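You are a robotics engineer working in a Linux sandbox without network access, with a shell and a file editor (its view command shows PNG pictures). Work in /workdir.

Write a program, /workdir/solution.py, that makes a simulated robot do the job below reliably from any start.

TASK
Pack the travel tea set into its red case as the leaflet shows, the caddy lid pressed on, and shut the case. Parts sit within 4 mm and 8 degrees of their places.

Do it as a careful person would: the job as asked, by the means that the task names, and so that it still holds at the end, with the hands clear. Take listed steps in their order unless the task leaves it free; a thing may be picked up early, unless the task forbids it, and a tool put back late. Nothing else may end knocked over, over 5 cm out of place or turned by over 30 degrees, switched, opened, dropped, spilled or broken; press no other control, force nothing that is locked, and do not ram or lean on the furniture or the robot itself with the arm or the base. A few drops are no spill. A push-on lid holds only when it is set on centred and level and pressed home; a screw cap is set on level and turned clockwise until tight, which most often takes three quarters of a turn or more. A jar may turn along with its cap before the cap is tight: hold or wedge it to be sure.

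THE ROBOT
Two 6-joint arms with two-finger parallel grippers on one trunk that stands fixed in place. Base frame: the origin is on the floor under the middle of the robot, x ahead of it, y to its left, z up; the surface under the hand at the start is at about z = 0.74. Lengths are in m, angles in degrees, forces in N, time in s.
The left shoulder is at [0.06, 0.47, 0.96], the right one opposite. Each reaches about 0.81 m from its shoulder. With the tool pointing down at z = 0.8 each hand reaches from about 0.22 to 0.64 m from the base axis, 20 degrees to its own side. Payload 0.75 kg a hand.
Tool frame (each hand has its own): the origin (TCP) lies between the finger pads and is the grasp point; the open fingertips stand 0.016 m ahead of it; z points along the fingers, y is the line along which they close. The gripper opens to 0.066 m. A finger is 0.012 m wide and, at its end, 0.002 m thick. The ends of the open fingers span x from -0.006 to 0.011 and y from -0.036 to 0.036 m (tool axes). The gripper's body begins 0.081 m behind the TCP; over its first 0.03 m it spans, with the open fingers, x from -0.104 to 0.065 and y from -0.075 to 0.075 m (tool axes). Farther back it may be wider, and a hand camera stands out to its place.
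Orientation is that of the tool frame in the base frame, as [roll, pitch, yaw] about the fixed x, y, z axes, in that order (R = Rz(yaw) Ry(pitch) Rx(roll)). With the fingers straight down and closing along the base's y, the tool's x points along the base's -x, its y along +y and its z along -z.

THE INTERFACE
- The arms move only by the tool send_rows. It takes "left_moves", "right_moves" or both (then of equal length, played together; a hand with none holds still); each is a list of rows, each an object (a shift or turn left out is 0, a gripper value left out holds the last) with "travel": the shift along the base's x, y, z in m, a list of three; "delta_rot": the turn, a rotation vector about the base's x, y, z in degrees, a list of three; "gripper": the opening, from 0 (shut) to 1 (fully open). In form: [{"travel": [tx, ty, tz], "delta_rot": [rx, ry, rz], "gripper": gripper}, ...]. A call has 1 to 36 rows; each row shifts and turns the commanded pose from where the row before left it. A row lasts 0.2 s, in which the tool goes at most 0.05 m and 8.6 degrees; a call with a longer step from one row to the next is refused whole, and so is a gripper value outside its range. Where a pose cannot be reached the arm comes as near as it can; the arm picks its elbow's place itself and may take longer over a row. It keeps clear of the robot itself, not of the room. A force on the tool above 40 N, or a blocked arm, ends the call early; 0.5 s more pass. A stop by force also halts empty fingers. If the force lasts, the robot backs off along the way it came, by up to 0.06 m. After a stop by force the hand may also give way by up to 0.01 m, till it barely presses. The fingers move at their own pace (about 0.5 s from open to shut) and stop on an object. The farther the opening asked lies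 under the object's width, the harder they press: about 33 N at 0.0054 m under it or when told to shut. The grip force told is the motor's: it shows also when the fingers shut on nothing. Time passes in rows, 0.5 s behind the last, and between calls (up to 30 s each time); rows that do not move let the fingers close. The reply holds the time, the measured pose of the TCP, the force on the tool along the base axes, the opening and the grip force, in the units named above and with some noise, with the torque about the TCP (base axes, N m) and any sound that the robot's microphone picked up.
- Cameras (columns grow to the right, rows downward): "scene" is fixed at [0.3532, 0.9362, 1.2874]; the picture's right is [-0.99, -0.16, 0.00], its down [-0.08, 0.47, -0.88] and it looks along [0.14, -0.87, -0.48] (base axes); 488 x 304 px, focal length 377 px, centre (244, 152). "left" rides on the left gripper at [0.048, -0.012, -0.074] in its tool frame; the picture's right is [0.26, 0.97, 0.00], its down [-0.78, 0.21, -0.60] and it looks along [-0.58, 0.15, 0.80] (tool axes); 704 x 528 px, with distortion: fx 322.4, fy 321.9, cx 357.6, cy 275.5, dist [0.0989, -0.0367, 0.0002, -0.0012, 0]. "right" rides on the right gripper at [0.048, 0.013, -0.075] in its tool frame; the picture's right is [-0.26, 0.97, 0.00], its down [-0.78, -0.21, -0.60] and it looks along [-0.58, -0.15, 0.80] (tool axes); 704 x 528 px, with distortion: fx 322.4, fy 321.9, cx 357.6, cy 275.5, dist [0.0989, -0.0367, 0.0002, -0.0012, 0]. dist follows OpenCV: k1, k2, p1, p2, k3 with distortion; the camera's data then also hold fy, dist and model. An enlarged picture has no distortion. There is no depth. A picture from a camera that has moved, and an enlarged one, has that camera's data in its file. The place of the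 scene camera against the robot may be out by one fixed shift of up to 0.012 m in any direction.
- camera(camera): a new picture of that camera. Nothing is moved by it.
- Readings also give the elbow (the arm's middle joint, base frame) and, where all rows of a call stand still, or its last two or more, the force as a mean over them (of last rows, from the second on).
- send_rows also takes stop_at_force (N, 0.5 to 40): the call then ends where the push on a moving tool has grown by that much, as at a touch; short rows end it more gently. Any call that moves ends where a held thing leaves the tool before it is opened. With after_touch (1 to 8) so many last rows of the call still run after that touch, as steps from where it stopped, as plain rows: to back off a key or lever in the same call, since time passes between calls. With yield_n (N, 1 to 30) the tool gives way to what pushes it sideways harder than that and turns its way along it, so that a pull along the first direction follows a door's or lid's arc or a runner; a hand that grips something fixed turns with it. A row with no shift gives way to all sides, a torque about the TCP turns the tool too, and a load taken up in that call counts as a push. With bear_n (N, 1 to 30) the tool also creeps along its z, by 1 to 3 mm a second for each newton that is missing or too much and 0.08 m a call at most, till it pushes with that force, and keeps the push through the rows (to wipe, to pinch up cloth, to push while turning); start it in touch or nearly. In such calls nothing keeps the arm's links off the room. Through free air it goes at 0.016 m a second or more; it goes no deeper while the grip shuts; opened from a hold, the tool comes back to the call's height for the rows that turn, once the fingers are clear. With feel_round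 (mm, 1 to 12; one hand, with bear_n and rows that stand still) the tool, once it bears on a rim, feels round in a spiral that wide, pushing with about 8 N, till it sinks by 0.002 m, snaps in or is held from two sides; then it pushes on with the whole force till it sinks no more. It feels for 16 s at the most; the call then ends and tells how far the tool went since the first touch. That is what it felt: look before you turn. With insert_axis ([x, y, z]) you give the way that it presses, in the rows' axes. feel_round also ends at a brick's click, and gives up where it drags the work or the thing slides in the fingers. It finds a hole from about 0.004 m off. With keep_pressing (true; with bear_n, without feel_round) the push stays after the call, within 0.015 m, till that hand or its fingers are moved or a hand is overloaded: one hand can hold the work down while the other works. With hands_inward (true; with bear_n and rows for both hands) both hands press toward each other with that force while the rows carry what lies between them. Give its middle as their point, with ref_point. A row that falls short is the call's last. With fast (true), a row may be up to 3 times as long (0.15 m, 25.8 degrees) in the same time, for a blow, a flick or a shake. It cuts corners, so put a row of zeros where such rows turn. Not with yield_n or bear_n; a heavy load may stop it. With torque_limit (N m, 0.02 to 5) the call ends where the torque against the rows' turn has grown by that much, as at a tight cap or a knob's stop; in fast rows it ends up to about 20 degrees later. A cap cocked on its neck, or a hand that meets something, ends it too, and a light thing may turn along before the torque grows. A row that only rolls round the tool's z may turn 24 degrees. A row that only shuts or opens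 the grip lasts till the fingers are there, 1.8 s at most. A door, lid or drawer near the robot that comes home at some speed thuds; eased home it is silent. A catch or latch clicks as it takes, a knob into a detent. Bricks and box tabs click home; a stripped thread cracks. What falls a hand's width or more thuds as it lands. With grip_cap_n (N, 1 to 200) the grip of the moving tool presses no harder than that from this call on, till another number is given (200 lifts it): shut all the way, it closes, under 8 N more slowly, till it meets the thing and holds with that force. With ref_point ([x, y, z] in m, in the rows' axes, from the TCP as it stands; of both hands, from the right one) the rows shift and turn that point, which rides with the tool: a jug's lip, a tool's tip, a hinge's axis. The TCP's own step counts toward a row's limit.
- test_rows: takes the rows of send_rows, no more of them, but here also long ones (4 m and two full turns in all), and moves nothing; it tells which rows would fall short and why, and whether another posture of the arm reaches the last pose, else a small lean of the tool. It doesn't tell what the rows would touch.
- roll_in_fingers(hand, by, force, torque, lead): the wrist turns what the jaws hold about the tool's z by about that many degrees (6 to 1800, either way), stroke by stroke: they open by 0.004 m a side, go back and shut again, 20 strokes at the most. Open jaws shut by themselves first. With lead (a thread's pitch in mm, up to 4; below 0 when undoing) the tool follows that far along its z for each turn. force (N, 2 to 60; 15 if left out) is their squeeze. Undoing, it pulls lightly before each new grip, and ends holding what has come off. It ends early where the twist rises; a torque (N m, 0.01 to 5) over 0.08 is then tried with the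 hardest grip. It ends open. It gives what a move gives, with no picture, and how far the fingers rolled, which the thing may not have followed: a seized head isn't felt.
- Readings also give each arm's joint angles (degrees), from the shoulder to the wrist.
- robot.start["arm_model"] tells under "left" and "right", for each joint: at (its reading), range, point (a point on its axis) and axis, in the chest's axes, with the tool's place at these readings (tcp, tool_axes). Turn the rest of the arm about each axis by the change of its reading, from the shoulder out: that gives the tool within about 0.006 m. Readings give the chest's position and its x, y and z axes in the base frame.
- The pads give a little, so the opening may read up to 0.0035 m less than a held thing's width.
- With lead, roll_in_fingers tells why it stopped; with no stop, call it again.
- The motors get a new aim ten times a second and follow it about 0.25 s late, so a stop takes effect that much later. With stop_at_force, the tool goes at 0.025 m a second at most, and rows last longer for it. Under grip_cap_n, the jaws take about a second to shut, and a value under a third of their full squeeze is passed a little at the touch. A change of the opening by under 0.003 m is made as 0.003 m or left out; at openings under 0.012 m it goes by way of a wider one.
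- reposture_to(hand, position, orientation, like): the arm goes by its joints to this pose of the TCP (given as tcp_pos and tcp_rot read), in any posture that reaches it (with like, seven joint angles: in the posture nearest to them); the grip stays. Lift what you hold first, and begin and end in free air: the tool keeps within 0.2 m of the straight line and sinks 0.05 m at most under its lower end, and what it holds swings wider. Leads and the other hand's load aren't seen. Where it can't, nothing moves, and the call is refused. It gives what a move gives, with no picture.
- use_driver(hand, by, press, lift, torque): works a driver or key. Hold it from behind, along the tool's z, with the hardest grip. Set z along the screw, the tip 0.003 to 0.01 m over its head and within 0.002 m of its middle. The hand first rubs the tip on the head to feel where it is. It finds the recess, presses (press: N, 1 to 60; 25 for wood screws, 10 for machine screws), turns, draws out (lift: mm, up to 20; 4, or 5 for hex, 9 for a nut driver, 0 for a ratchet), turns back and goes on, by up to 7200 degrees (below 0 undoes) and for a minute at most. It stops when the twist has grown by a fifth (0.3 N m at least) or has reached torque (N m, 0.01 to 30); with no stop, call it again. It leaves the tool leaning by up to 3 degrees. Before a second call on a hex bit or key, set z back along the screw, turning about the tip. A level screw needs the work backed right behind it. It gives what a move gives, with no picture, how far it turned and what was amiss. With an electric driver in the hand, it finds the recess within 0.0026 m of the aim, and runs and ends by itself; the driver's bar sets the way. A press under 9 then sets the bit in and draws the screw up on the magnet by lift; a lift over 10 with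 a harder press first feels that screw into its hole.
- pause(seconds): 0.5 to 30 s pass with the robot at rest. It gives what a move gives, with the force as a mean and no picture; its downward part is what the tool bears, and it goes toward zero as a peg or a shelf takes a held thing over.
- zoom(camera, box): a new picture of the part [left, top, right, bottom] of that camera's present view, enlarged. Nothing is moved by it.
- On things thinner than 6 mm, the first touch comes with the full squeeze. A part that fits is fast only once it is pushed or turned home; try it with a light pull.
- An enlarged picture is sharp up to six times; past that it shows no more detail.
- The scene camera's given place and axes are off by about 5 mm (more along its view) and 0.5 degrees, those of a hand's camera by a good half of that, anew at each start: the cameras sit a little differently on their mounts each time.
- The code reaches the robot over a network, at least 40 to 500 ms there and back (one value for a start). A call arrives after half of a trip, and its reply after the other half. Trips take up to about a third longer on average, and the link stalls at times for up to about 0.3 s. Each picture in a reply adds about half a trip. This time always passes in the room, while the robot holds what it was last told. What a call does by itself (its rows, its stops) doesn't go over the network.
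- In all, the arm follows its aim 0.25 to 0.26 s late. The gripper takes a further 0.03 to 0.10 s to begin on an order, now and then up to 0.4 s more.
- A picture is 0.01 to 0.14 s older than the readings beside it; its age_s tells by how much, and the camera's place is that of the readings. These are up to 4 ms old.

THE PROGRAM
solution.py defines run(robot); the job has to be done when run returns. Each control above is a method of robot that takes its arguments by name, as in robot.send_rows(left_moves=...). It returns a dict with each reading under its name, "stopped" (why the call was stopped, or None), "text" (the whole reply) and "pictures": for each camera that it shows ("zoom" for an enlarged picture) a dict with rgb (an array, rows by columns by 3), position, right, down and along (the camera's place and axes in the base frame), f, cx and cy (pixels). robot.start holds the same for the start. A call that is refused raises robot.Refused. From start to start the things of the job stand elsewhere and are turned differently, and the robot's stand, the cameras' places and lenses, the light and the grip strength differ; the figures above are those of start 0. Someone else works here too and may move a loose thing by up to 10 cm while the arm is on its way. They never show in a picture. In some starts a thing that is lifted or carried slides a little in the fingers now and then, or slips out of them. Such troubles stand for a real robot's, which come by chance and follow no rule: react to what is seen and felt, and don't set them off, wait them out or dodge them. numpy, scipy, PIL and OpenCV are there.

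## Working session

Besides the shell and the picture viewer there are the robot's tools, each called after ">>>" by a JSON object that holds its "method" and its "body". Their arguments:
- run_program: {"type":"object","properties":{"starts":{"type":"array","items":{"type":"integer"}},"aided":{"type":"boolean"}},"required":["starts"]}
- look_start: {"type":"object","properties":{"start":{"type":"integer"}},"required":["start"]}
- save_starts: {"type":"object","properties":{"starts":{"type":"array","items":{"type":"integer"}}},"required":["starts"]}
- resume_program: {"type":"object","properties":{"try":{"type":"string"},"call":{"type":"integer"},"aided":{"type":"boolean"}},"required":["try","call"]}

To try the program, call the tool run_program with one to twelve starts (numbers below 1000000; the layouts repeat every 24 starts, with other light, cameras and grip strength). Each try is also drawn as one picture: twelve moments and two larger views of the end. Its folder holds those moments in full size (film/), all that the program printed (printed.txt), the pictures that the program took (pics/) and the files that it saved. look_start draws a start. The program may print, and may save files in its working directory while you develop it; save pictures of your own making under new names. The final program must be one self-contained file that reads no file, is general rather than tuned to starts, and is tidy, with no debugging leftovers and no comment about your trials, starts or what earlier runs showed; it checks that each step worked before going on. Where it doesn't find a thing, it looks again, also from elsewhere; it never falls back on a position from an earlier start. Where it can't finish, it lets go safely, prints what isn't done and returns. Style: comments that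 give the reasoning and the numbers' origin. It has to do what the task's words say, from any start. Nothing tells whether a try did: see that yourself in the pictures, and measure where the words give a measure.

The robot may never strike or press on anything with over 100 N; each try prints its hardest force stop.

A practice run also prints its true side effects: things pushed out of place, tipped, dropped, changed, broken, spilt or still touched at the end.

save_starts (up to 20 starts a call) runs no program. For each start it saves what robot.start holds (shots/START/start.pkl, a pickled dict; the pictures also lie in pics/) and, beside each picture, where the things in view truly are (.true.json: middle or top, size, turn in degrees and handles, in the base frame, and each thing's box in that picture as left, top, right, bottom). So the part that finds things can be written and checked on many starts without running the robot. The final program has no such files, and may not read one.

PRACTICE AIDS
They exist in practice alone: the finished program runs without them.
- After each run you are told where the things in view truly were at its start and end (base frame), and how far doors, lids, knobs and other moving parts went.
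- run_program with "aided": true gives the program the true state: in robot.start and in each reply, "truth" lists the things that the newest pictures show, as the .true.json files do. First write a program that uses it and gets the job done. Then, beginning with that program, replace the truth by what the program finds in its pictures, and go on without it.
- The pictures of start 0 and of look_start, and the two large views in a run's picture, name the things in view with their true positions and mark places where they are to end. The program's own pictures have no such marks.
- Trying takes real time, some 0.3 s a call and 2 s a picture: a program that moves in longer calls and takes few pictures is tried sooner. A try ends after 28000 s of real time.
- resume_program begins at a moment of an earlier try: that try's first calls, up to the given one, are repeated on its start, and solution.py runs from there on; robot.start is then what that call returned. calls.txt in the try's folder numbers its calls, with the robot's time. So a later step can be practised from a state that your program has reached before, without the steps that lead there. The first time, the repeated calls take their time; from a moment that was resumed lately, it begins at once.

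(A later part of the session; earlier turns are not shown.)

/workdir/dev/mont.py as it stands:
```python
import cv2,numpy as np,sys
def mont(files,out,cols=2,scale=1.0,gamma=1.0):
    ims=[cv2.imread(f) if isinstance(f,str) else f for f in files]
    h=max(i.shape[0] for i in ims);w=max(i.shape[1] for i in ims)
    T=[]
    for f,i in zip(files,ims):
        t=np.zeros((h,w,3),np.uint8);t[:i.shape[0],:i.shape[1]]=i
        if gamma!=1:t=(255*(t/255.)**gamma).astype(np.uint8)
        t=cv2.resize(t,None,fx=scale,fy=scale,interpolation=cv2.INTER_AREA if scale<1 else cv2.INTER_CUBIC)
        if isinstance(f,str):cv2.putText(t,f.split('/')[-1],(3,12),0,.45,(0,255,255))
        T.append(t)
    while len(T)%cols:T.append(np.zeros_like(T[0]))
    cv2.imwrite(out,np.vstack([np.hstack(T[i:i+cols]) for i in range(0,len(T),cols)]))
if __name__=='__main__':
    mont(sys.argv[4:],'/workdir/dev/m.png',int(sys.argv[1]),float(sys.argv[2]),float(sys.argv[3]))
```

```bash
cd /workdir && cat src/50_finding.py src/60_scene.py
```

```text
def foam_colour(view, case):
    """The logarithms of the foam's colour in a view that shows it."""
    places = grid(span(FOAM_HALF[0], 0.01), span(FOAM_HALF[1], 0.01), (0,))
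    return np.median(view.colours(carry(case, places[foam_pattern(places[:, :2]) > 0])), 0)


# ---------------------------------------------------------------- finding the other things

STANDING = [0.01, 0.01, 1 * MM, 0.1 * DEG, 0.1 * DEG, 5 * DEG]     # the spread of a thing on a known level


def search_leaflet(views):
    """The pose in which the leaflet covers the most paper in all views, or None."""
    chart = Chart((0.4, -1.0), (1.25, 1.0), 6 * MM)
    rows = []
    for share in np.linspace(0.02, 0.98, 5):
        row = line(LEAFLET * (-1, share, share), LEAFLET * (1, share, share), chart.cell)
        paper = 0
        for view in views:
            colours, seen = chart.draw(view, TABLE + row[0, 0, 2])
            # Paper has more blue than the foam; wood and walls have about half as much.
            paper += seen * np.tanh((cv2.morphologyEx(colours[..., 2], cv2.MORPH_CLOSE, np.ones((9, 9)))
                                     - view.arm.white[2] + 0.15) / 0.1)
        rows.append((row, paper))
    guesses = []
    for yaw in np.arange(-180, 0, 2) * DEG:
        score = sum(correlate(paper, chart.kernel(moved(row, upright((0, 0, 0), yaw)))) for row, paper in rows)
        guesses.append((score.max() / len(rows), yaw, *chart.places.reshape(-1, 2)[score.argmax()]))
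    score, yaw, x, y = max(guesses)
    corners = LEAFLET * [(-1, 0, 0), (1, 0, 0), (1, 1, 1), (-1, 1, 1)]
    outline = np.concatenate([line(corners[k], corners[k - 1], 0.01) for k in range(4)])
    fit = Fit(views, outline, upright((x, y, TABLE), yaw), STANDING, (20, 14, 8, 5), signed=True)
    note('leaflet', score, x / MM, y / MM, yaw / DEG, fit.share, fit.pose[:3, 3] / MM, yaw_of(fit.pose) / DEG)  #DEV
    return fit.pose if score > 1 else None


def search_table(views):
    """The table's top as a solid: the rectangle that takes in the most wood and the least else."""
    chart = Chart((0.05, -0.9), (1.2, 0.72), 4 * MM)
    wood = np.zeros(chart.places.shape[:2], np.float32)
    for view in views:
        colours, seen = chart.draw(view, TABLE)
        warmth = colours[..., 0] - colours[..., 2]
        central = (seen > 0) & np.all(np.abs(chart.places - (0.55, 0)) < (0.2, 0.55), -1)
        if central.sum() > 1000:            # red over blue is 0.25 lower on walls and floor
            wood += seen * np.tanh((warmth - np.median(warmth[central]) + 0.125) / 0.04)

    def best_run(values):
        sums = np.r_[0, np.cumsum(values - 1e-3)]
        end = np.argmax(sums - np.minimum.accumulate(sums))
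        return slice(np.argmin(sums[:end + 1]), end)

    tops = []
    for yaw in span(10, 0.5) * DEG:
        turned = sample(wood, ((chart.places @ turn('z', -yaw)[:2, :2] - chart.places[0, 0]) / chart.cell)[..., ::-1])
        xs = slice(len(wood) // 3, len(wood) * 2 // 3)
        for _ in range(2):
            ys = best_run(turned[xs].sum(0))
            xs = best_run(turned[:, ys].sum(1))
        low, high = chart.places[xs.start, ys.start], chart.places[xs.stop - 1, ys.stop - 1]
        tops.append((turned[xs, ys].sum(), Solid.between(upright((0, 0, TABLE), yaw), (*low, -1), (*high, 1))))
    return max(tops, key=lambda top: top[0])[1]


def walls_round(table):
    """Walls stand 2 cm off the table's edges; all but the robot's side are taken to have one."""
    x, y = table.half[:2] + 15 * MM
    return [Solid.between(table.pose, (*low, -1), (*high, 1))
            for low, high in (((x, -2), (2, 2)), ((-2, y), (2, 2)), ((-2, -2), (2, -y)))]


def off_colour(views, part, pose):
    """How far the hue seen at that pose is from the part's."""
    widest = part.shape[part.shape[:, 0].argmax()]
    points = carry(pose, grid(span(0.7, 0.14), span(0.7, 0.14), (0.5, 0.7, 0.9)) * widest[[0, -2, -1]])
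    colours = np.concatenate([view.colours(points) - view.arm.white for view in views])
    if len(colours) == 0:
        return 1.0
    return norm(np.median(colours[:, ::2] - colours[:, 1:2], 0) - HUES[part.kind])


def search_parts(views, parts, chart, floor=TABLE):
    """Poses in which such parts may stand on that floor, as (score, kind, pose), the likeliest first."""
    edges_at = functools.cache(lambda z: chart.edges(views, floor + z))
    finds = []
    for part in {part.kind: part for part in parts}.values():
        if part.is_bar:
            top, yaws = part.outline[part.outline[:, 0, 2] >= part.height], np.arange(0, 180, 3) * DEG
            scores = np.array([chart.match(edges_at(part.height), moved(top, upright((0, 0, 0), yaw))) for yaw in yaws])
        else:
            yaws = [0.0]
            scores = np.average([[chart.match(edges_at(z), circle(radius, 0, count=128))] for radius, z in part.rims],
                                0, [radius for radius, _ in part.rims])
        for i, j in chart.peaks(scores.max(0), 14):
            pose = upright((*chart.places[i, j], floor), yaws[scores[:, i, j].argmax()])
            # Gloss shifts a hue by up to 0.1; those of different stuffs lie 0.2 or more apart.
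            finds.append((scores[:, i, j].max() - 2 * max(off_colour(views, part, pose) - 0.08, 0), part.kind, pose))
    return sorted((find for find in finds if find[0] > 0.2), key=lambda find: -find[0])


def fit_standing(views, part, guess, swing=np.pi):
    """Fits a part that stands upright near the guess, turned from it by up to swing."""
    outline = part.outline
    width = np.clip(1.5 * MM * views[0].lens.focal[0] / min(norm(view.eye[:3, 3] - guess[:3, 3]) for view in views), 1, 4)
    shifts = span(6 * MM, 1.5 * MM)
    if part.is_bar:
        across = small_move(grid((0,), shifts, (0,), (0,), (0,), span(6, 1.5) * DEG))
        guess = Fit(views, outline, best_match(views, outline, guess @ across, width), STANDING).pose
        # Only the ends tell how far along the bar lies, and which way round.
        along = small_move(grid(span(4 * MM + 7 * MM * swing, MM), (0,), (0,), (0,), (0,), span(swing, np.pi)))
        guess = best_match(views, outline[np.abs(outline[:, 1, 0]) < 0.5], guess @ along, 1.5)
    else:
        guess = best_match(views, outline[::2], guess @ frame(grid(shifts, shifts, (0,))), width)
    if part.spout is not None:
        guess = Fit(views, outline, guess, STANDING, (width + 1, 2)).pose
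        guess = best_match(views, part.spout, guess @ upright((0, 0, 0), span(swing, 2 * DEG)), 1.5)
    return Fit(views, part.edges(), guess, STANDING, (width + 1, 2, 2))

# ---------------------------------------------------------------- the scene and moving in it

SKY = TABLE + 0.30                          # the open lid and the leaflet stay below this
LOW_THINGS = Solid.between(np.eye(4), (0.15, -0.9, TABLE), (1.1, 0.9, TABLE + 0.07))    # wherever the parts stand
SIGHTING_NOISE = np.array([0.25 * MM] * 3 + [0.07 * DEG] * 3)   # mostly the readings' rounding


class Scene:
    """What is known of the things on the table, and how the arms get about among them."""

    def __init__(self, robot):
        self.robot = robot
        self.arms = [Arm(robot, 'right'), Arm(robot, 'left')]
        # The robot's own deck, and each arm's foot and waist on it.
        self.body = [Solid.between(np.eye(4), (-0.3, -0.6, TABLE), (0.176, 0.6, 0.838))] + [
            Solid.between(frame(arm.shoulder), (-radius, -radius, -0.13), (radius, radius, top), True)
            for arm in self.arms for radius, top in ((0.11, -0.1), (0.065, 0.05))]
        self.case = None
        self.lid_angle = LID_OPEN
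        self.parts = tea_set()
        # Until the table has been surveyed, all that might stand on it counts as being there,
        # and the hands keep within the width of the robot's own stand.
        self.fixtures = [Solid.between(np.eye(4), (0.15, -0.9, TABLE), (1.1, 0.9, SKY - 0.02))]
        self.table = Solid.between(np.eye(4), (0.2, -0.6, 0), (0.85, 0.6, 2))
        self.random = np.random.default_rng(0)

    def solids(self, without=()):
        solids = self.body + self.fixtures + walls_round(self.table)
        if self.case is not None:
            tray, *lid = case_solids(self.case, self.lid_angle)
            solids += [tray] * ('tray' not in without) + lid * ('lid' not in without)
        for part in self.parts:
            if part.pose is not None and part not in without:
                solids += part.solids()
        return solids

    # -- paths

    @staticmethod
    def polar(arm, tool):
        """A tool pose as heading, range and height from the shoulder, swing off plumb, and roll."""
        x, y, _ = tool[:3, 3] - arm.shoulder
        heading = np.arctan2(y, x)
        rotation = turn('z', -heading) @ tool[:3, :3] @ DOWN
        return np.r_[heading, np.hypot(x, y), tool[2, 3], Rotation.from_matrix(rotation).as_euler('YXZ')]

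    @staticmethod
    def sweep(arm, stations):
        """Tool poses through polar stations. Such a way stays in reach and never overwinds the wrist."""
        per_step = np.array([2.4 * DEG, 0.02, 0.02, 4 * DEG, 4 * DEG, 4 * DEG])
        polars = np.concatenate([np.linspace(a, b, 2 * int(norm((b - a) / per_step) / 2) + 3)[1:]
                                 for a, b in zip(stations, stations[1:]) if np.any(a != b)])
        heading, reach, z, pitch, lean, roll = polars.T
        place = np.c_[arm.shoulder[0] + reach * np.cos(heading), arm.shoulder[1] + reach * np.sin(heading), z]
        return frame(place, turn('z', heading) @ turn('y', pitch) @ turn('x', lean) @ turn('z', roll) @ DOWN)

    def detours(self, start, goal):
        """Lists of stations from start to goal, the low and short ones first."""
        yield [start, goal]
        for z in np.arange(max(start[2], goal[2]), SKY + 0.12, 0.02):
            above = [np.r_[end[:2], z, end[3:]] for end in (start, goal)]
            yield [start, *above, goal]
            for reach in (0.5, 0.42, 0.34):
                if reach < max(start[1], goal[1]):
                    drawn_in = [np.r_[end[0], min(reach, end[1]), end[2:]] for end in above]
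                    lifted = [np.r_[end[:2], min(z, end[2] + 0.08), end[3:]] for end in (start, goal)]
                    yield [start, lifted[0], *drawn_in, lifted[1], goal]
        scatter = np.array([0.2, 0.06, 0.03, 0.2, 0.1, 0.5])
        for _ in range(250):
            lift = np.r_[0, 0, self.random.uniform(0, 0.1), 0, 0, 0]
            middle = [end + lift + scatter * self.random.normal((0, -1, 1, 0, 0, 0)) for end in (start, goal)]
            yield [start, start + lift / 2, *middle, goal + lift / 2, goal]

    def route(self, arm, tool, opening):
        """The lowest way to a tool pose that keeps clear of everything."""
        solids = self.solids(without=[arm.held])
        load = arm.held.corners(arm.hold) if arm.held else None
        ends = np.array([arm.tool, tool])
        at_ends = arm.clearance(ends, solids, opening, load)
        least_leeway = min(0.0, *arm.leeway(ends)) - 0.3 * DEG
        best, best_lack = None, 8 * MM
        for stations in self.detours(self.polar(arm, ends[0]), self.polar(arm, tool)):
            tools = self.sweep(arm, stations)
            if arm.leeway(tools).min() < least_leeway or np.abs(np.diff(arm.joints_for(tools), axis=0)).max() > 1:
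                continue
            # The moving arm strays by about 1 cm; less room will do only where an end has less.
            from_ends = norm(tools[:, None, :3, 3] - ends[:, :3, 3])
            wanted = np.minimum(18 * MM, (at_ends - MM + 0.1 * from_ends).min(1))
            lack = np.max(wanted - arm.clearance(tools, solids, opening, load))
            if lack < best_lack:
                best, best_lack = tools[1::2], lack
            if lack <= 0:
                break
        if best is None:
            raise Trouble(f'the {arm.side} arm has no clear way')
        return best

    def travel(self, arm, tool, opening=None):
        """Moves a hand through free air, the other arm first out of its way."""
        for other in self.arms:
            if other is not arm and self.in_the_way(other, arm, tool):
                self.park(other)
        arm.follow(self.route(arm, tool, max(arm.opening, opening or 0)), opening, 0.6 if arm.held else 1.0)

    @staticmethod
    def in_the_way(other, arm, tool):
        """Hands are 0.12 m in radius; the idle one keeps twice that and more to its own side."""
        furthest = max(other.outward * tool[1, 3], other.outward * arm.tool[1, 3])
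        return other.outward * other.tool[1, 3] < min(furthest + 0.32, 0.45)

    def park(self, arm):
        """Draws the hand back to before its own shoulder."""
        tools = frame(grid((arm.shoulder[0] + 0.24,), (arm.shoulder[1],), (TABLE + 0.18, SKY + 0.04)), DOWN)
        low_is_free = arm.clearance(tools, self.solids(), arm.opening)[0] > 0.03
        arm.follow(self.route(arm, tools[0 if low_is_free else 1], arm.opening))

    # -- choosing where to look from

    def viewpoints(self, arm, targets, distances, count=500):
        """Random reachable and free tool poses from which the camera points at one of the targets."""
        uniform = self.random.uniform
        targets = targets[self.random.integers(len(targets), size=count)]
        heading = np.arctan2(*(targets - arm.shoulder).T[1::-1]) + uniform(-110, 110, count) * DEG
        rotations = tool_rotation(heading, uniform(-30, 35, count) * DEG, uniform(-30, 30, count) * DEG)
        # The picture is free of the fingers above its middle.
        sight = carry(inverse(arm.tool) @ arm.eye, uniform(*distances, (count, 1)) * [0, -0.28, 0.96])
        tools = frame(targets - (rotations @ sight[..., None])[..., 0], rotations)
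        tools = tools[(arm.leeway(tools) > 4 * DEG) & (tools[:, 2, 3] > TABLE + 0.06) & (tools[:, 0, 3] > 0.2)]
        load = arm.held.corners(arm.hold) if arm.held else None
        return tools[arm.clearance(tools, self.solids(without=[arm.held]), FULL_OPEN, load) > 30 * MM]

    def sight_of(self, arm, tools, points):
        """For each tool pose and point, 0 if it is hidden, else the sine of the view's steepness."""
        eyes = tools @ inverse(arm.tool) @ arm.eye
        free = arm.lens.free_of(finger_bodies(arm))
        free = cv2.erode(free, np.ones((25, 25), np.uint8), borderValue=0)
        seen = sample(free, arm.lens.pixels(carry(inverse(eyes), points))) > 0
        if self.case is not None:
            lid = Solid.between(lid_pose(self.case, self.lid_angle), (-CASE_HALF[0], -2 * CASE_HALF[1], 0),
                                (CASE_HALF[0], 0, LID_DEPTH))
            seen &= ~lid.hides(eyes[:, None, :3, 3], points)
        rays = eyes[:, None, :3, 3] - points
        return seen * rays[..., 2] / norm(rays)

    def tour(self, arm, tools):
        """Visits the tool poses, always the nearest next, and yields a view from each."""
        tools = list(tools)
        while tools:
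            ways = [np.abs(arm.joints_for(tool) - arm.joints).max() for tool in tools]
            try:
                self.travel(arm, tools.pop(int(np.argmin(ways))), None if arm.held else FULL_OPEN)
            except Trouble as trouble:
                print('A view is left out:', trouble)
                continue
            yield View(arm)

    def scan(self, arm, points, count, distances, earlier=()):
        """Up to count views that, with the earlier ones, show each point twice or more, steeply."""
        def worth_of(who, poses):
            ranges = norm((poses @ inverse(who.tool) @ who.eye)[:, None, :3, 3] - points)
            return self.sight_of(who, poses, points) ** 2 * np.minimum(1, 0.35 / ranges)

        tools = self.viewpoints(arm, points, distances, 2500) if len(points) else []
        if len(tools) == 0:
            return []
        eyes, worth = (tools @ inverse(arm.tool) @ arm.eye)[:, :3, 3], worth_of(arm, tools)
        # Views that need little twist of the wrist are quicker to reach.
        ease = 1 - 0.12 * np.abs(arm.joints_for(tools)[:, 5] - arm.joints[5])
        covered, chosen = sum((worth_of(view.arm, view.tool[None])[0] for view in earlier), np.zeros(len(points))), []
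        for _ in range(count):
            chosen.append(int(np.argmax(ease * (worth @ np.exp(-2 * covered)))))
            covered += worth[chosen[-1]]
            ease = ease * np.minimum(1, norm(eyes - eyes[chosen[-1]]) / 0.07)   # apart, they give depth
        return list(self.tour(arm, tools[sorted(set(chosen))]))

    # -- finding things

    def look_round(self, earlier):
        """Views of the whole table from both hands, most of all of what the earlier ones missed."""
        points = grid(np.arange(0.22, 0.82, 0.035), span(0.65, 0.035), (TABLE + 0.02,))
        tray, *lid = case_solids(self.case, self.lid_angle)
        points = points[tray.distance(points) > 0.01]
        return [view.mask(lid) for arm in self.arms[::-1]
                for view in self.scan(arm, points[arm.outward * (points[:, 1] - self.case[1, 3]) > -0.03],
                                      7, (0.25, 0.5), earlier)]

    def survey(self):
        """Finds the table's edges, the leaflet and all parts."""
        views = []
        for _ in range(4):
            views += self.look_round(views)
            self.table, leaflet = search_table(views), search_leaflet(views)
            self.identify(views, Chart((0.18, -0.75), (0.9, 0.7), 1.5 * MM))
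            missing = [part.name for part in self.parts if part.pose is None]
            if leaflet is not None:
                self.fixtures = [leaflet_solid(leaflet)] + [LOW_THINGS] * bool(missing)
                if not missing:
                    return
        raise Trouble('not found: ' + ', '.join(missing or ['leaflet']))

    def identify(self, views, chart):
        """Gives each part whose place isn't known the likeliest find that no other part stands on."""
        finds = []
        for score, kind, pose in search_parts(views, [part for part in self.parts if part.pose is None], chart):
            fit = fit_standing(views, next(part for part in self.parts if part.kind == kind), pose)
            finds.append((score * fit.share, kind, fit.pose))
            note('find', kind, score, fit.share, fit.pose[:3, 3] / MM)  #DEV
        for score, kind, pose in sorted(finds, key=lambda find: -find[0]):
            wanted = [part for part in self.parts if part.kind == kind and part.pose is None]
            taken = case_solids(self.case)[:1] + [solid for part in self.parts if part.pose is not None
                                                  for solid in part.solids()]
            if wanted and score > 0.1 and min(solid.distance(pose[:3, 3] + 0.01 * UP) for solid in taken) > 7 * MM:
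                wanted[0].pose = pose
                note('taken', kind, score)  #DEV

    # -- calibration

    def calibrate(self):
        """Finds the case, and from views of it each arm's errors."""
        sightings = []
        for arm in self.arms:
            if arm.tool[2, 3] < SKY + 0.04:
                arm.follow(frame((*arm.tool[:2, 3], SKY + 0.05), DOWN))
        for arm in self.arms:
            view, fit = self.find_case(arm)
            self.case = upright((*fit.pose[:2, 3], FOAM_TOP), yaw_of(fit.pose))
            sightings.append((arm, view.joints, inverse(view.eye) @ fit.pose))
            self.adjust(sightings)
            whites = [foam_colour(view, fit.pose)]
            # Of tall things only the leaflet is left, which stands behind the parts.
            self.fixtures = [LOW_THINGS, Solid.between(np.eye(4), (0.62, -0.9, TABLE), (1.1, 0.9, SKY - 0.03))]
            for _ in range(4):
                missing = 11 - sum(sighting[0] is arm for sighting in sightings)
                for view in self.tour(arm, self.telling_views(arm, sightings, min(missing, 7))):
                    view.mask(case_solids(self.case)[1:])
                    fit = Fit([view], FOAM_OUTLINE, self.case, ANY_POSE, (10, 8, 5, 3, 3), signed=True)
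                    if fit.share < 0.8:
                        fit = search_case(view)
                    if fit and fit.hits > 150 and fit.share > 0.7:
                        sightings.append((arm, view.joints, inverse(view.eye) @ fit.pose))
                        self.adjust(sightings)
                        whites.append(foam_colour(view, fit.pose))
            arm.white = np.median(whites, 0)
            if len(whites) < 6:
                raise Trouble(f'the {arm.side} hand cannot see the case well enough')

    def find_case(self, arm):
        """Looks from one place after another until the foam shows. Returns the view and the fit."""
        targets = grid(np.arange(0.35, 0.7, 0.05), span(0.25, 0.05), (FOAM_TOP,))
        for attempt in range(12):
            view = View(arm)
            fit = search_case(view)
            if fit:
                return view, fit
            if self.case is not None and attempt < 4:
                wanted = carry(self.case, FOAM_OUTLINE[::4, 0])
            else:
                wanted = targets[norm(targets - targets[self.random.integers(len(targets))]) < 0.25]
            tools = self.viewpoints(arm, wanted, (0.3, 0.55), 1500)
            if len(tools):
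                self.travel(arm, tools[np.argmax(self.sight_of(arm, tools, wanted).sum(1))])
        raise Trouble('the case is nowhere to be seen')

    def telling_views(self, arm, sightings, count):
        """Tool poses with a good view of the foam, picked to tell the most about the arm's errors."""
        if count <= 0:
            return []
        edges = carry(self.case, FOAM_OUTLINE[::4, 0])
        tools = self.viewpoints(arm, (edges + 2 * self.case[:3, 3]) / 3, (0.17, 0.48), 4000)
        sight = self.sight_of(arm, tools, edges)
        tools = tools[np.argsort(-np.minimum(sight, 0.7).mean(1))[:max(len(tools) // 3, 20)]]
        known = [joints for who, joints, _ in sightings if who is arm]
        joints = np.r_[known, arm.joints_for(tools)]
        seen_as = inverse(arm.eye_at(joints, arm.errors)) @ self.case
        slopes = np.stack([as_six(inverse(self.case) @ arm.eye_at(joints, arm.errors + 0.01 * change) @ seen_as)
                           for change in np.diag(ERROR_SPREAD)], 1) / (0.01 * SIGHTING_NOISE)
        gains = slopes @ np.swapaxes(slopes, 1, 2)
        information = np.eye(len(ERROR_SPREAD)) + gains[:len(known)].sum(0)
        chosen = []
        for _ in range(min(count, len(tools))):
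            chosen.append(int(np.argmax(np.linalg.slogdet(information + gains[len(known):])[1])))
            information = information + gains[len(known) + chosen[-1]]
        return tools[sorted(set(chosen))]

    def adjust(self, sightings):
        """Finds the arms' errors and the case's pose that best explain all sightings of the foam."""
        size = len(ERROR_SPREAD)

        def misfit(values):
            case = upright((*values[-3:-1], FOAM_TOP), values[-1])
            gaps = []
            for arm, errors in zip(self.arms, values[:-3].reshape(2, size)):
                gaps.append(errors / ERROR_SPREAD)
                own = [sighting[1:] for sighting in sightings if sighting[0] is arm]
                if own:
                    joints, seen_as = map(np.array, zip(*own))
                    gaps.append(np.ravel(as_six(inverse(case) @ arm.eye_at(joints, errors) @ seen_as)
                                         / SIGHTING_NOISE))
                    # The fingertips are known to lie within some millimetres of their reading.
                    true, read = (arm.links(joints[0], share * errors)[1][:3, 3] for share in (1, 0))
                    gaps.append((true - read) / (7 * MM))
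            return np.concatenate(gaps)

        start = np.r_[self.arms[0].errors, self.arms[1].errors, self.case[:2, 3], yaw_of(self.case)]
        result = least_squares(misfit, start, x_scale=np.r_[ERROR_SPREAD, ERROR_SPREAD, 0.01, 0.01, 0.05],
                               loss='soft_l1', f_scale=3, max_nfev=25)
        self.arms[0].errors, self.arms[1].errors = result.x[:-3].reshape(2, size)
        self.case = upright((*result.x[-3:-1], FOAM_TOP), result.x[-1])
        if len(sightings) % 11 == 0: note('adjust', len(sightings), rms=np.sqrt(np.mean(result.fun ** 2)), case=result.x[-3:] / [MM, MM, DEG])  #DEV
```

```bash
cd /workdir && cat src/70_planning.py src/80_packing.py dev/x6.py dev/devhead.py dev/build.py dev/show.py dev/replay.py
```

```text
# ---------------------------------------------------------------- choosing grips

HOVER = 22 * MM                             # how far above a thing the hand stops to look


def grips_for(part):
    """Tool poses, in the part's frame, in which it can be held, and how awkward each is."""
    tilts = span(45, 5) * DEG
    if part.is_bar:
        # Leaning fingers take a bar across its diagonal, of whose height 11 mm can be used.
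        leans = span(1, 0.25) * np.arctan(11 * MM / part.width)
        ways = grid(np.arange(0, part.period - DEG, np.pi), tilts, leans, span(0.4, 0.4) * part.radius)
    elif part.spout is not None:
        ways = grid(np.r_[span(55, 5), span(55, 5) + 180] * DEG, tilts, (0,), (0,))     # fingers off the spout
    else:
        ways = grid((0,), tilts, (0,), (0,))
    heading, tilt, lean, along = ways.T
    # On a bar's flat side the lower end of a tilted fingertip counts, not its middle.
    places = np.c_[part.balance + along, 0 * along, part.grip_z + part.is_bar * 4 * MM * np.abs(np.sin(tilt))]
    # With a little tilt the camera sees both the foot of the part and what is under it.
    awkward = ((tilt - 10 * DEG) / (30 * DEG)) ** 2 + np.abs(lean) * part.width / (4 * MM) + np.abs(along) / 0.03
    return frame(places, tool_rotation(heading, tilt, lean)) @ frame(-PAD), awkward


def opening_for(part):
    return min(part.width + 11 * MM, FULL_OPEN)


def clear_of(part, tools):
    """From a grip, the tool pose with the fingertips just above the part."""
    return shifted(tools, (part.height - part.grip_z + 8 * MM) * UP)


def backed_off(part, tools):
    """From a grip, the tool pose from which to look at the part: back along the camera's line of sight."""
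    return clear_of(part, tools) @ frame(HOVER * np.array([0.44, 0, -0.9]))


class Planner(Scene):
    """Chooses which hand takes a part and how, and where to set it down for another grip."""

    def strain(self, arm, part, pose, grips):
        """For each grip, how cramped it is with the part at that pose, infinite if it can't be done.

        The part may be turned in any way that leaves it looking the same; the best turns are returned too.
        """
        turns = upright((0, 0, 0), np.arange(0, 359 * DEG, part.period or 10 * DEG))
        tools = (pose @ turns @ grips[:, None]).reshape(-1, 4, 4)
        stations = np.array([tools, shifted(tools, (part.depth + HOVER) * UP), backed_off(part, tools)])
        leeway = arm.leeway(stations).min(0)
        strain = np.full(len(tools), np.inf)
        near = leeway > 0
        if near.any():
            solids = self.solids(without=[part] + self.supports(part, pose))
            room = np.min([arm.clearance(some[near], solids, opening_for(part)) for some in stations], 0)
            twist = np.abs(arm.joints_for(tools[near])[:, 5])
            strain[near] = np.where(room < 2 * MM, np.inf, 3 * np.maximum(1 - room / (12 * MM), 0) ** 2
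                                    + 2 * np.maximum(1 - leeway[near] / (15 * DEG), 0) ** 2 + 0.15 * twist)
        strain = strain.reshape(len(grips), -1)
        return strain.min(1), turns[strain.argmin(1)]

    def supports(self, part, pose):
        """What a part at that pose stands in or on."""
        if norm((pose - part.seat(self.case))[:2, 3]) > 0.02:
            return []
        return ['tray'] if part.below is None else [part.below] + self.supports(part.below, pose)

    def grips_at(self, part, pose, is_seat=False):
        """For each arm and each of the part's grips, what it costs at that pose."""
        grips, awkward = grips_for(part)
        if is_seat:                         # a leaning finger would meet the foam
            awkward = np.where(np.abs(grips[:, 2, 1]) > 0.01, np.inf, awkward)
        return np.array([awkward + self.strain(arm, part, pose, grips)[0] for arm in self.arms])

    def stopover(self, part, arm, grips, costs):
        """The free place on the table from which a part gets to its seat best, brought in one of these grips.

        Returns the whole cost, the grip's number and the part's pose there.
        """
        onward = self.grips_at(part, part.seat(self.case), is_seat=True)
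        choices = [np.argsort(row)[:min(np.isfinite(row).sum(), 25 if part.period else 3)] for row in onward]
        all_grips = grips_for(part)[0]
        places = grid(np.arange(0.22, 0.7, 0.01), span(0.5, 0.01), (TABLE + 0.01,))
        room = np.min([solid.distance(places) for solid in self.solids(without=[part])]
                      + [-self.table.distance(places)], 0) - part.radius
        ranges = np.array([norm((places - who.shoulder)[:, :2]) for who in self.arms])
        # Beyond 0.56 m from a shoulder the hand has to tilt more and more.
        stretch = np.maximum(ranges - 0.56, 0) / 0.1
        takers = [k for k, choice in enumerate(choices) if len(choice)]
        if not takers:
            raise Trouble(f'neither hand can reach the place for the {part.name}')
        hassle = 2 * np.maximum(1 - room / 0.04, 0) + norm(places - part.pose[:3, 3]) + norm(
            places - part.seat(self.case)[:3, 3])
        promise = hassle + stretch[self.arms.index(arm)] ** 2 + stretch[takers].min(0) ** 2
        promise += self.random.uniform(0, 1.5, len(places)) + np.where(room > 12 * MM, 0, np.inf)
        best = (np.inf, 0, None)
        for tried, k in enumerate(np.argsort(promise)[:min(np.isfinite(promise).sum(), 500)]):
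            if tried > (150 if part.period else 40) and np.isfinite(best[0]):
                break
            pose = upright((*places[k, :2], TABLE), self.random.uniform(-np.pi, np.pi))
            there = costs + self.strain(arm, part, pose, grips)[0] + hassle[k]
            if there.min() + onward.min() < best[0]:
                away = min((onward[t, choices[t]] + self.strain(self.arms[t], part, pose, all_grips[choices[t]])[0]).min()
                           for t in takers)
                best = min(best, (there.min() + away, there.argmin(), pose), key=lambda plan: plan[0])
        return best

    def plan(self, part):
        """The arm and the grip with which to take a part, and a stopover's pose if it needs one."""
        grips, awkward = grips_for(part)
        taking = self.grips_at(part, part.pose)
        direct = taking + self.grips_at(part, part.seat(self.case), is_seat=True) - awkward
        plans = [(costs.min(), arm, costs.argmin(), None) for arm, costs in zip(self.arms, direct)]
        for arm, costs in zip(self.arms, taking):
            if costs.min() + 2 < direct.min():          # a second grip counts as 2
                some = np.argsort(costs)[:min(np.isfinite(costs).sum(), 40 if part.period else 12)]
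                cost, k, pose = self.stopover(part, arm, grips[some], costs[some])
                plans.append((cost + 2, arm, some[k], pose))
        cost, arm, k, stopover = min(plans, key=lambda plan: plan[0])
        if not np.isfinite(cost):
            raise Trouble(f'neither hand can get at the {part.name}')
        note('plan', part.name, arm.side, cost=cost, direct=direct.min(), grip=Rotation.from_matrix(grips[k][:3, :3] @ DOWN).as_euler('ZYX', degrees=True) * [1, -1, 1], via=None if stopover is None else stopover[:2, 3])  #DEV
        return arm, self.strain(arm, part, part.pose, grips[k:k + 1])[1][0] @ grips[k], stopover


# ---------------------------------------------------------------- packing

class Packer(Planner):
    """Moves the parts, looking before and after each step."""

    # -- seeing things again

    def hide(self, view, outline, pose, without):
        """Masks whatever stands between the camera and an outline."""
        points = carry(pose, outline[:, 0])
        return view.mask([solid for solid in self.solids(without) if solid.hides(view.eye[:3, 3], points).any()])

    def see_held(self, view):
        """Finds how the part lies in the fingers, where it may have slid or swung."""
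        arm, part = view.arm, view.arm.held
        if arm.opening < part.width - 7 * MM:
            raise Trouble(f'the {part.name} is not in the fingers')
        pad = view.tool @ frame(PAD)
        in_pad = frame(-PAD) @ arm.hold
        outline = moved(part.edges(), in_pad)
        fits = []
        for reach in (1, 3):
            moves = small_move(grid(span(3 * reach, 1) * MM, (0,), span(4 * reach, 1) * MM,
                                    (0,), span(9 * reach, 1.5) * DEG, (0,)))
            guess = best_match([view.mask([])], outline[::2], pad @ moves, 2)
            fits.append(Fit([view], outline, guess, [2 * MM] * 3 + [2 * DEG, 5 * DEG, 2 * DEG], (4, 3, 2, 2)))
            if fits[-1].share > 0.6:
                break
        fit = max(fits, key=lambda fit: fit.hits)
        shown('held', view, outline, fit, as_six(inverse(pad) @ fit.pose))  #DEV
        if fit.share < 0.35:
            raise Trouble(f'the {part.name} cannot be made out in the fingers')
        part.pose = fit.pose @ in_pad
        arm.hold = inverse(view.tool) @ part.pose

    def see_case(self, view):
        """Finds the foam as this camera sees it from here; what is packed goes along with it."""
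        level = upright(self.case[:3, 3], yaw_of(self.case))
        fit = Fit([self.hide(view, FOAM_OUTLINE, level, ['tray'])], FOAM_OUTLINE, level,
                  [3 * MM, 3 * MM, 0.5 * MM, 0.1 * DEG, 0.1 * DEG, DEG], (12, 8, 5, 3, 2), signed=True)
        shown('case', view, FOAM_OUTLINE, fit, as_six(inverse(level) @ fit.pose))  #DEV
        if fit.seen < 20:
            return
        if fit.share < 0.4:
            raise Trouble('the case is not where it was')
        for part in self.parts:
            if part.packed:
                part.pose = fit.pose @ inverse(self.case) @ part.pose
        self.case = fit.pose

    def see_standing(self, view, part):
        """Finds a part on the table, near where it was."""
        fit = fit_standing([self.hide(view, part.outline, part.pose, [part])], part, part.pose, 12 * DEG)
        shown(part.name, view, part.edges(), fit, as_six(inverse(part.pose) @ fit.pose))  #DEV
        if fit.share < 0.4 or fit.hits < 20:
            raise Trouble(f'the {part.name} is not where it was')
        part.pose = fit.pose

    def see_seated(self, view, part, spread):
        """Finds a part in or near its seat. Returns the fit."""
        outline = part.edges(sunk=True)
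        self.hide(view, outline, part.pose, [part] + self.supports(part, part.pose))
        shifts = span(2 * spread, MM)
        guess = best_match([view], outline[::2], part.pose @ frame(grid(shifts, shifts, shifts)), 1.5)
        fit = Fit([view], outline, guess, [spread] * 3 + [spread / 0.06] * 3, (3, 2, 2))
        shown(part.name, view, outline, fit, as_six(inverse(part.seat(self.case)) @ fit.pose))  #DEV
        return fit

    # -- taking and leaving

    def take(self, arm, part, grip):
        self.travel(arm, backed_off(part, part.pose @ grip), opening_for(part))
        self.see_standing(View(arm), part)
        arm.settle(clear_of(part, part.pose @ grip), 3 * MM)
        arm.lower(PAD, carry(part.pose @ grip, PAD[None])[0], 7 * MM, 20 * MM)
        arm.relax()
        self.see_standing(View(arm), part)
        arm.set_fingers(part.width - 10 * MM)           # far enough under its width for the full squeeze
        note('opening', arm.opening / MM, 'width', part.width / MM)  #DEV
        arm.held, arm.hold = part, inverse(arm.tool) @ part.pose
        arm.hold[1, 3] -= carry(arm.hold, np.array([(part.balance, 0, part.grip_z)]))[0, 1]    # the fingers centre it
        arm.settle(shifted(arm.tool, HOVER * UP), 6 * MM)
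        self.see_held(View(arm))

    def carry_over(self, arm, pose, height):
        """Brings the held part above a pose. Returns the turn, if any, that it is best set down with."""
        strain, turns = self.strain(arm, arm.held, pose, inverse(arm.hold)[None])
        if not np.isfinite(strain[0]):
            raise Trouble(f'the {arm.held.name} cannot be set down as it is held')
        self.travel(arm, shifted(pose @ turns[0] @ inverse(arm.hold), height * UP))
        return turns[0]

    def let_go(self, arm):
        """Opens the fingers and lifts them off. Returns a view from there."""
        part = arm.held
        arm.relax()
        arm.set_fingers(opening_for(part))
        part.pose, arm.held = arm.tool @ arm.hold, None
        gripping = arm.tool
        arm.settle(clear_of(part, gripping), 5 * MM)
        arm.glide(backed_off(part, gripping))
        return View(arm)

    def set_aside(self, arm, pose):
        part = arm.held
        pose = pose @ self.carry_over(arm, pose, HOVER)
        self.see_held(View(arm))
        arm.settle(shifted(pose @ inverse(arm.hold), HOVER / 2 * UP), 3 * MM)
        arm.lower(arm.hold[:3, 3], pose[:3, 3] + 2 * MM * UP, 5 * MM, 20 * MM)
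        arm.lower(arm.hold[:3, 3], pose[:3, 3] - 3 * MM * UP, 1.5 * MM, 2 * MM)
        note('aside', ((arm.tool @ arm.hold)[:3, 3] - pose[:3, 3]) / MM)  #DEV
        view = self.let_go(arm)
        part.pose = upright((*part.pose[:2, 3], TABLE), yaw_of(part.pose))
        self.see_standing(view, part)

    def take_aim(self, arm):
        """One picture of the held part and its seat: most errors are the same for both, and drop out."""
        view, below = View(arm), arm.held.below
        self.see_held(view)
        self.see_case(view)
        if below is not None:
            fit = self.see_seated(view, below, 0.5 * MM)
            if fit.hits > 25 and fit.share > 0.5:
                below.pose = fit.pose

    def seat(self, arm):
        part = arm.held
        spin = self.carry_over(arm, part.seat(self.case), part.depth + HOVER)

        def tool_at(height):
            return shifted(part.seat(self.case) @ spin @ inverse(arm.hold), height * UP)

        for _ in range(8):
            self.take_aim(arm)
            arm.settle(tool_at(part.depth + HOVER / 2), 3 * MM)
            foot, bottom = arm.hold[:3, 3], part.seat(self.case)[:3, 3]
            arm.lower(foot, bottom + (part.depth + 2.5 * MM) * UP, 3 * MM, 20 * MM)
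            if arm.lower(foot, bottom + (part.depth - 3 * MM) * UP, 1.5 * MM, 5 * MM) < 1.2 * MM:
                break
            arm.settle(tool_at(part.depth + HOVER), 5 * MM)
        else:
            raise Trouble(f'the {part.name} does not go in')
        arm.lower(foot, bottom - MM * UP, 5 * MM, 3 * MM)
        view = self.let_go(arm)
        self.see_case(view)
        part.pose = part.seat(self.case) @ spin
        fit = self.see_seated(view, part, 2 * MM)
        part.pose, part.packed = fit.pose, True

    def pack(self, part):
        for _ in range(3):
            arm, grip, stopover = self.plan(part)
            self.take(arm, part, grip)
            if stopover is None:
                return self.seat(arm)
            self.set_aside(arm, stopover)
def run(robot):
    sc=Packer(robot);sc.calibrate();mark('calibrated');sc.survey()
    cups=sc.parts[-4:]
    for c,p in zip(cups,sorted((c.pose for c in cups),key=lambda p:(inverse(sc.case)@p)[0,3])):c.pose=p
    for part in sc.parts[7:10]+sc.parts[5:7]+sc.parts[10:12]:
        mark(part.name)
        try:sc.pack(part)
        except Trouble as t:
            print(t);break
    mark('packed')

# ---- DEV ----
import pickle, time
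LOG=[];NOTES=[]
def fmt(v):
    if isinstance(v,(np.ndarray,list,tuple)) and len(v) and not isinstance(v[0],str): return np.array2string(np.asarray(v,float),precision=2,suppress_small=True,separator=',',max_line_width=300).replace(' ','')
    return f'{v:.2f}' if isinstance(v,(float,np.floating)) else str(v)
def note(*a,**k):
    s=f'[{len(LOG)}] '+' '.join(map(fmt,a))+' '+' '.join(f'{n}={fmt(v)}' for n,v in k.items());NOTES.append(s)
    if globals().get('ECHO'):_print(s)
_print=print
def print(*a): note('PRINT',*a); _print(*a)
class Recorder:
    def __init__(s,r): s._r=r;s.start=r.start;s.Refused=r.Refused
    def __getattr__(s,n):
        def call(**k):
            o=getattr(s._r,n)(**k);e=dict(o);e['pictures']={c:{a:b for a,b in p.items() if a!='rgb'} for c,p in o['pictures'].items()}
            LOG.append((n,k,e))
            if o['stopped']:note('STOPPED',o['stopped'])
            for line in o['text'].split('\n'):
                if 'sound' in line or 'heard' in line:note('SOUND',line)
            return o
        return call
def truth_of(name):
    for n,k,o in LOG[::-1]:
        if o['pictures']: return [t for t in o.get('truth',[]) if t['name'].endswith(name)]
    return []
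def dev_run(f,robot):
    t0=time.time();c0=time.process_time()
    try: f(Recorder(robot))
    finally:
        note('real',time.time()-t0,'cpu',time.process_time()-c0)
        st=dict(robot.start);st['pictures']={c:{a:b for a,b in p.items() if a!='rgb'} for c,p in st['pictures'].items()}
        pickle.dump((st,LOG,globals().get('KEEP')),open('log.pkl','wb'));open('notes.txt','w').write('\n'.join(NOTES)+'\n')
KEEP={'snap':{},'fits':[]};SC=[]
def state_of(sc):
    ix=lambda p:None if p is None else sc.parts.index(p)
    return pickle.loads(pickle.dumps(dict(case=sc.case,lid=sc.lid_angle,table=vars(sc.table),fixtures=[vars(f) for f in sc.fixtures],
      parts=[{k:v for k,v in vars(p).items() if k in('pose','packed','offset','name')} for p in sc.parts],
      arms=[{**{k:v for k,v in vars(a).items() if k not in('robot','lens')},'held':ix(a.held)} for a in sc.arms])))
def restore(sc,st):
    sc.case,sc.lid_angle=st['case'],st['lid'];sc.table=Solid(**st['table']);sc.fixtures=[Solid(**f) for f in st['fixtures']]
    for p,d in zip(sc.parts,st['parts']):p.pose,p.packed=d['pose'],d['packed']
    for a,d in zip(sc.arms,st['arms']):vars(a).update(d);a.held=None if d['held'] is None else sc.parts[d['held']]
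_si=Scene.__init__
def _sinit(s,robot): _si(s,robot);SC[:]=[s]
Scene.__init__=_sinit
_vi=View.__init__
def _vinit(s,arm):
    _vi(s,arm);s.call=len(LOG)-1
    if LOG:KEEP['snap'][s.call]=state_of(SC[0])
View.__init__=_vinit
def mark(label): KEEP['snap'][label]=state_of(SC[0]);KEEP.setdefault('marks',{})[label]=len(LOG);note('=====',label,'t',next((o['clock'] for n,k,o in LOG[::-1] if 'clock' in o),0))
def shown(label,view,outline,fit,six):
    KEEP['fits'].append((view.call,label,outline[:,0].astype('f4')[view.trace(outline,fit.pose)[2]],fit.pose,fit.hits,fit.share))
    note('  see',label,f'{fit.hits}/{fit.seen}',np.round(six/([MM]*3+[DEG]*3),1))
def resumed(cls,robot,folder,label):
    st,_,keep=pickle.load(open(f'/workdir/runs/{folder}/log.pkl','rb'))
    for p in st['pictures'].values():p['rgb']=np.zeros((528,704,3))
    now=robot.start;robot.start=robot._r.start=st;sc=cls(robot);restore(sc,keep['snap'][label])
    return sc
TRACE=[]
def trace():
    note('    low',len(TRACE),' '.join('%.1f,%.1f,%.1f'%tuple(-o/MM) for o in TRACE[-7:]));KEEP.setdefault('low',[]).append((len(LOG),np.array(TRACE)));TRACE.clear()
#!/usr/bin/env python3
# build.py [final | experiment-file]
import glob,sys
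src=''.join(open(f).read() for f in sorted(glob.glob('/workdir/src/[0-9]*.py')))
if sys.argv[1:]==['final']:
    src=''.join(l for l in src.splitlines(True) if '#DEV' not in l).rstrip()+'\n'
else:
    src+=open('/workdir/dev/devhead.py').read()
    open('/workdir/dev/lib.py','w').write(src)
    if sys.argv[1:]:src+=open(sys.argv[1]).read()
    src+='\n_run=run\ndef run(robot): dev_run(_run,robot)\n'
open('/workdir/solution.py','w').write(src);compile(src,'solution.py','exec');print(len(src.splitlines()),'lines')
# show.py RUN cols scale call[:x0,y0,x1,y1] ...   overlays of the fits made in those pictures
from replay import *
from mont import mont
import sys
R=Replay(sys.argv[1]);ims=[];sc=float(sys.argv[3])
for a in sys.argv[4:]:
    a,*box=a.split(':');i=max(c for c in R.calls if c<int(a));im=cv2.imread(R.file[i]);im=(255*(im/255)**.6).astype(np.uint8)
    x0,y0,x1,y1=map(int,box[0].split(',')) if box else (0,0,704,528)
    im=cv2.resize(im[y0:y1,x0:x1],None,fx=sc,fy=sc,interpolation=cv2.INTER_CUBIC if sc>1 else cv2.INTER_AREA)
    restore(R.scene,R.keep['snap'][i]);v=R.view(i)
    for c,label,pts,pose,hits,share in R.keep['fits']:
        if c==i:
            for q in (v.pixels(carry(pose,pts))+.5-(x0,y0))*sc-.5:cv2.circle(im,tuple(np.int32(np.round(q))),1,(0,255,0) if label in('held','case') else (0,0,255),-1)
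    cv2.putText(im,a,(3,14),0,.5,(0,255,255));ims.append(im)
mont(ims,'/workdir/dev/m.png',int(sys.argv[2]))
# offline replay of a run's pictures as View objects
import glob,pickle,cv2,numpy as np,re
import lib
from lib import *
class Fake:
    Refused=Exception
    def __init__(s,start): s.start=start;s.rgb=None
    def camera(s,camera): return {'pictures':{camera:dict(s.pic,rgb=s.rgb)}}
class Replay:
    def __init__(s,folder):
        s.folder=folder=folder if '/' in folder else '/workdir/runs/'+folder
        s.start,s.log,s.keep=pickle.load(open(folder+'/log.pkl','rb'))
        for c,p in s.start['pictures'].items(): p['rgb']=cv2.imread(f'{folder}/pics/000_{c}.png')[...,::-1].copy()
        s.robot=Fake(s.start);s.scene=Scene(s.robot)
        s.arm={a.side:a for a in s.scene.arms}
        files=sorted((f for f in glob.glob(folder+'/pics/*.png') if '/000_' not in f),key=lambda f:int(re.findall(r'/(\d+)_\w+\.png',f)[0]))
        calls=[i for i,(n,k,o) in enumerate(s.log) if n in('camera','zoom')]
        s.file=dict(zip(calls,files));s.calls=calls
        if s.keep and 'errors' in s.keep:
            for a,e in zip(s.scene.arms,s.keep['errors']):a.errors=np.r_[e,np.zeros(len(a.errors)-len(e))]
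            s.scene.case=s.keep['case']
    def reading(s,i):
        for j in range(i,-1,-1):
            if 'left_tcp_pos' in s.log[j][2]:return s.log[j][2]
        return s.start
    def view(s,i):
        arm=s.arm[s.log[i][1]['camera']];arm.read(s.reading(i))
        s.robot.rgb=cv2.imread(s.file[i])[...,::-1].copy()
        s.robot.pic=s.log[i][2]['pictures'][arm.side]
        v=View(arm);v.rgb=s.robot.rgb;v.call=i;v.opening=arm.opening;return v
    def truth(s,lo=0,hi=None):
        out=[]
        for n,k,o in s.log[lo:hi]:
            for t in o.get('truth',[]):
                if not any(u['name']==t['name'] and np.allclose(u['centre'],t['centre'],atol=.004) for u in out):out.append(t)
        return out
def bright(v,g=.6): return (255*(v.rgb[...,::-1]/255)**g).astype(np.uint8).copy()
NAMES={'tongs':'bamboo tongs','scoop':'bamboo scoop','teapot':'clay teapot','basket':'infuser basket','teapot lid':'teapot lid','jug':'porcelain jug','strainer':'brass strainer','caddy':'small tea caddy','stopper':'caddy stopper','caddy lid':'caddy lid','cup':'small tea cup'}
KIND={v:k for k,v in NAMES.items()}
def true_poses(T):
    return [(KIND[t['name']],upright((*t['centre'][:2],t['foot_top_z'][0]),t['yaw']*DEG)@frame((0,{'clay teapot':.007,'porcelain jug':.005}.get(t['name'],0),0))) for t in T if t['name'] in KIND]
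```

```bash
cd /workdir && for s in 4 1; do echo == $s; grep -v "find\|taken" runs/017_start$s/notes.txt | cut -c1-220; done
```

```text
== 4
[23] adjust 11 rms=0.82 case=[417.96,-61.59,-90.25]
[47] adjust 22 rms=0.85 case=[413.64,-59.35,-89.64]
[47] ===== calibrated t 124.40 
[75] leaflet 2.46 652.00 314.00 -90.00 0.82 [642.73,311.85,745.44] -90.89 
[75] ===== caddy t 180.70 
[75] plan caddy right cost=1.90 direct=1.90 grip=[0.,40.,0.] via=None
[78]   see caddy 93/176 [-0.6,1.2,-1.5,-0.,0.,0.2] 
[81] settle 2 [-0.19,-1.38,-0.52] 
[89]     low 9 1.1,-0.3,30.1 1.0,0.8,23.6 0.9,1.4,21.0 0.7,0.5,14.2 0.4,0.2,7.6 -0.0,-0.1,1.0 -0.4,-0.6,-1.7 
[91]   see caddy 66/176 [1.3,4.6,-0.5,-0.1,0.,0.] 
[91] PRINT the caddy is not where it was 
[91] ===== packed t 232.80 
[91] real 152.21 cpu 29.56 
== 1
[24] adjust 11 rms=0.79 case=[486.82,-226.54,-86.34]
[48] adjust 22 rms=0.83 case=[488.9,-229.69,-86.81]
[48] ===== calibrated t 106.60 
[77] leaflet 1.42 760.00 146.00 -94.00 0.96 [744.09,151.67,745.37] -95.03 
[77] ===== caddy t 160.20 
[77] plan caddy left cost=2.58 direct=inf grip=[0.,10.,0.] via=[0.41,0.01]
[79]   see caddy 87/167 [0.5,-0.1,-1.,-0.,0.,0.1] 
[87]     low 8 3.3,-0.6,32.5 4.5,-1.6,27.3 3.5,-0.8,20.5 2.5,-0.2,13.9 1.7,0.5,6.4 1.3,0.7,1.1 0.0,0.7,-0.9 
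[89]   see caddy 75/164 [-0.1,-0.1,-0.1,-0.,-0.1,0.] 
[90] opening 48.30 width 50.00 
[92]   see held 72/146 [-1.5,-0.4,0.8,0.4,0.8,-0.1] 
[95]   see held 91/145 [0.2,-0.,-0.5,-0.2,0.3,0.] 
[101]     low 6 0.5,-0.4,8.6 1.1,-1.3,8.5 1.1,-1.3,6.1 0.9,-1.5,3.9 1.0,-1.2,1.9 0.2,-0.3,-0.9 
[104]     low 4 0.2,-0.3,4.1 -0.0,-0.2,3.0 0.1,-0.3,2.9 0.3,-0.6,2.9 
[104] aside [0.33,-0.61,-0.06] 
[109]   see caddy 82/168 [0.1,0.1,-0.7,-0.,-0.,0.] 
[109] plan caddy right cost=0.01 direct=0.01 grip=[0.,10.,0.] via=None
[112]   see caddy 88/163 [0.2,1.,-0.1,-0.,0.,-0.] 
[120]     low 8 2.2,0.2,27.9 2.3,0.7,24.7 2.2,0.8,21.1 1.9,0.1,15.8 1.0,-0.3,8.3 0.8,-0.4,2.3 -0.1,-0.3,-1.7 
[122]   see caddy 60/157 [0.,-0.1,-0.2,0.,-0.,-0.] 
[122] PRINT the caddy is not where it was 
[122] ===== packed t 253.10 
[122] real 176.85 cpu 35.67 
```

```bash
cd /workdir/dev && python3 show.py 017_start1 2 1.3 112:100,50,600,450 122:100,50,600,450 89:100,50,600,450 92:100,50,600,450 && cp m.png m1.png && python3 show.py 017_start4 2 1.3 78:100,50,600,450 91:100,50,600,450
```

```text
(no output)
```

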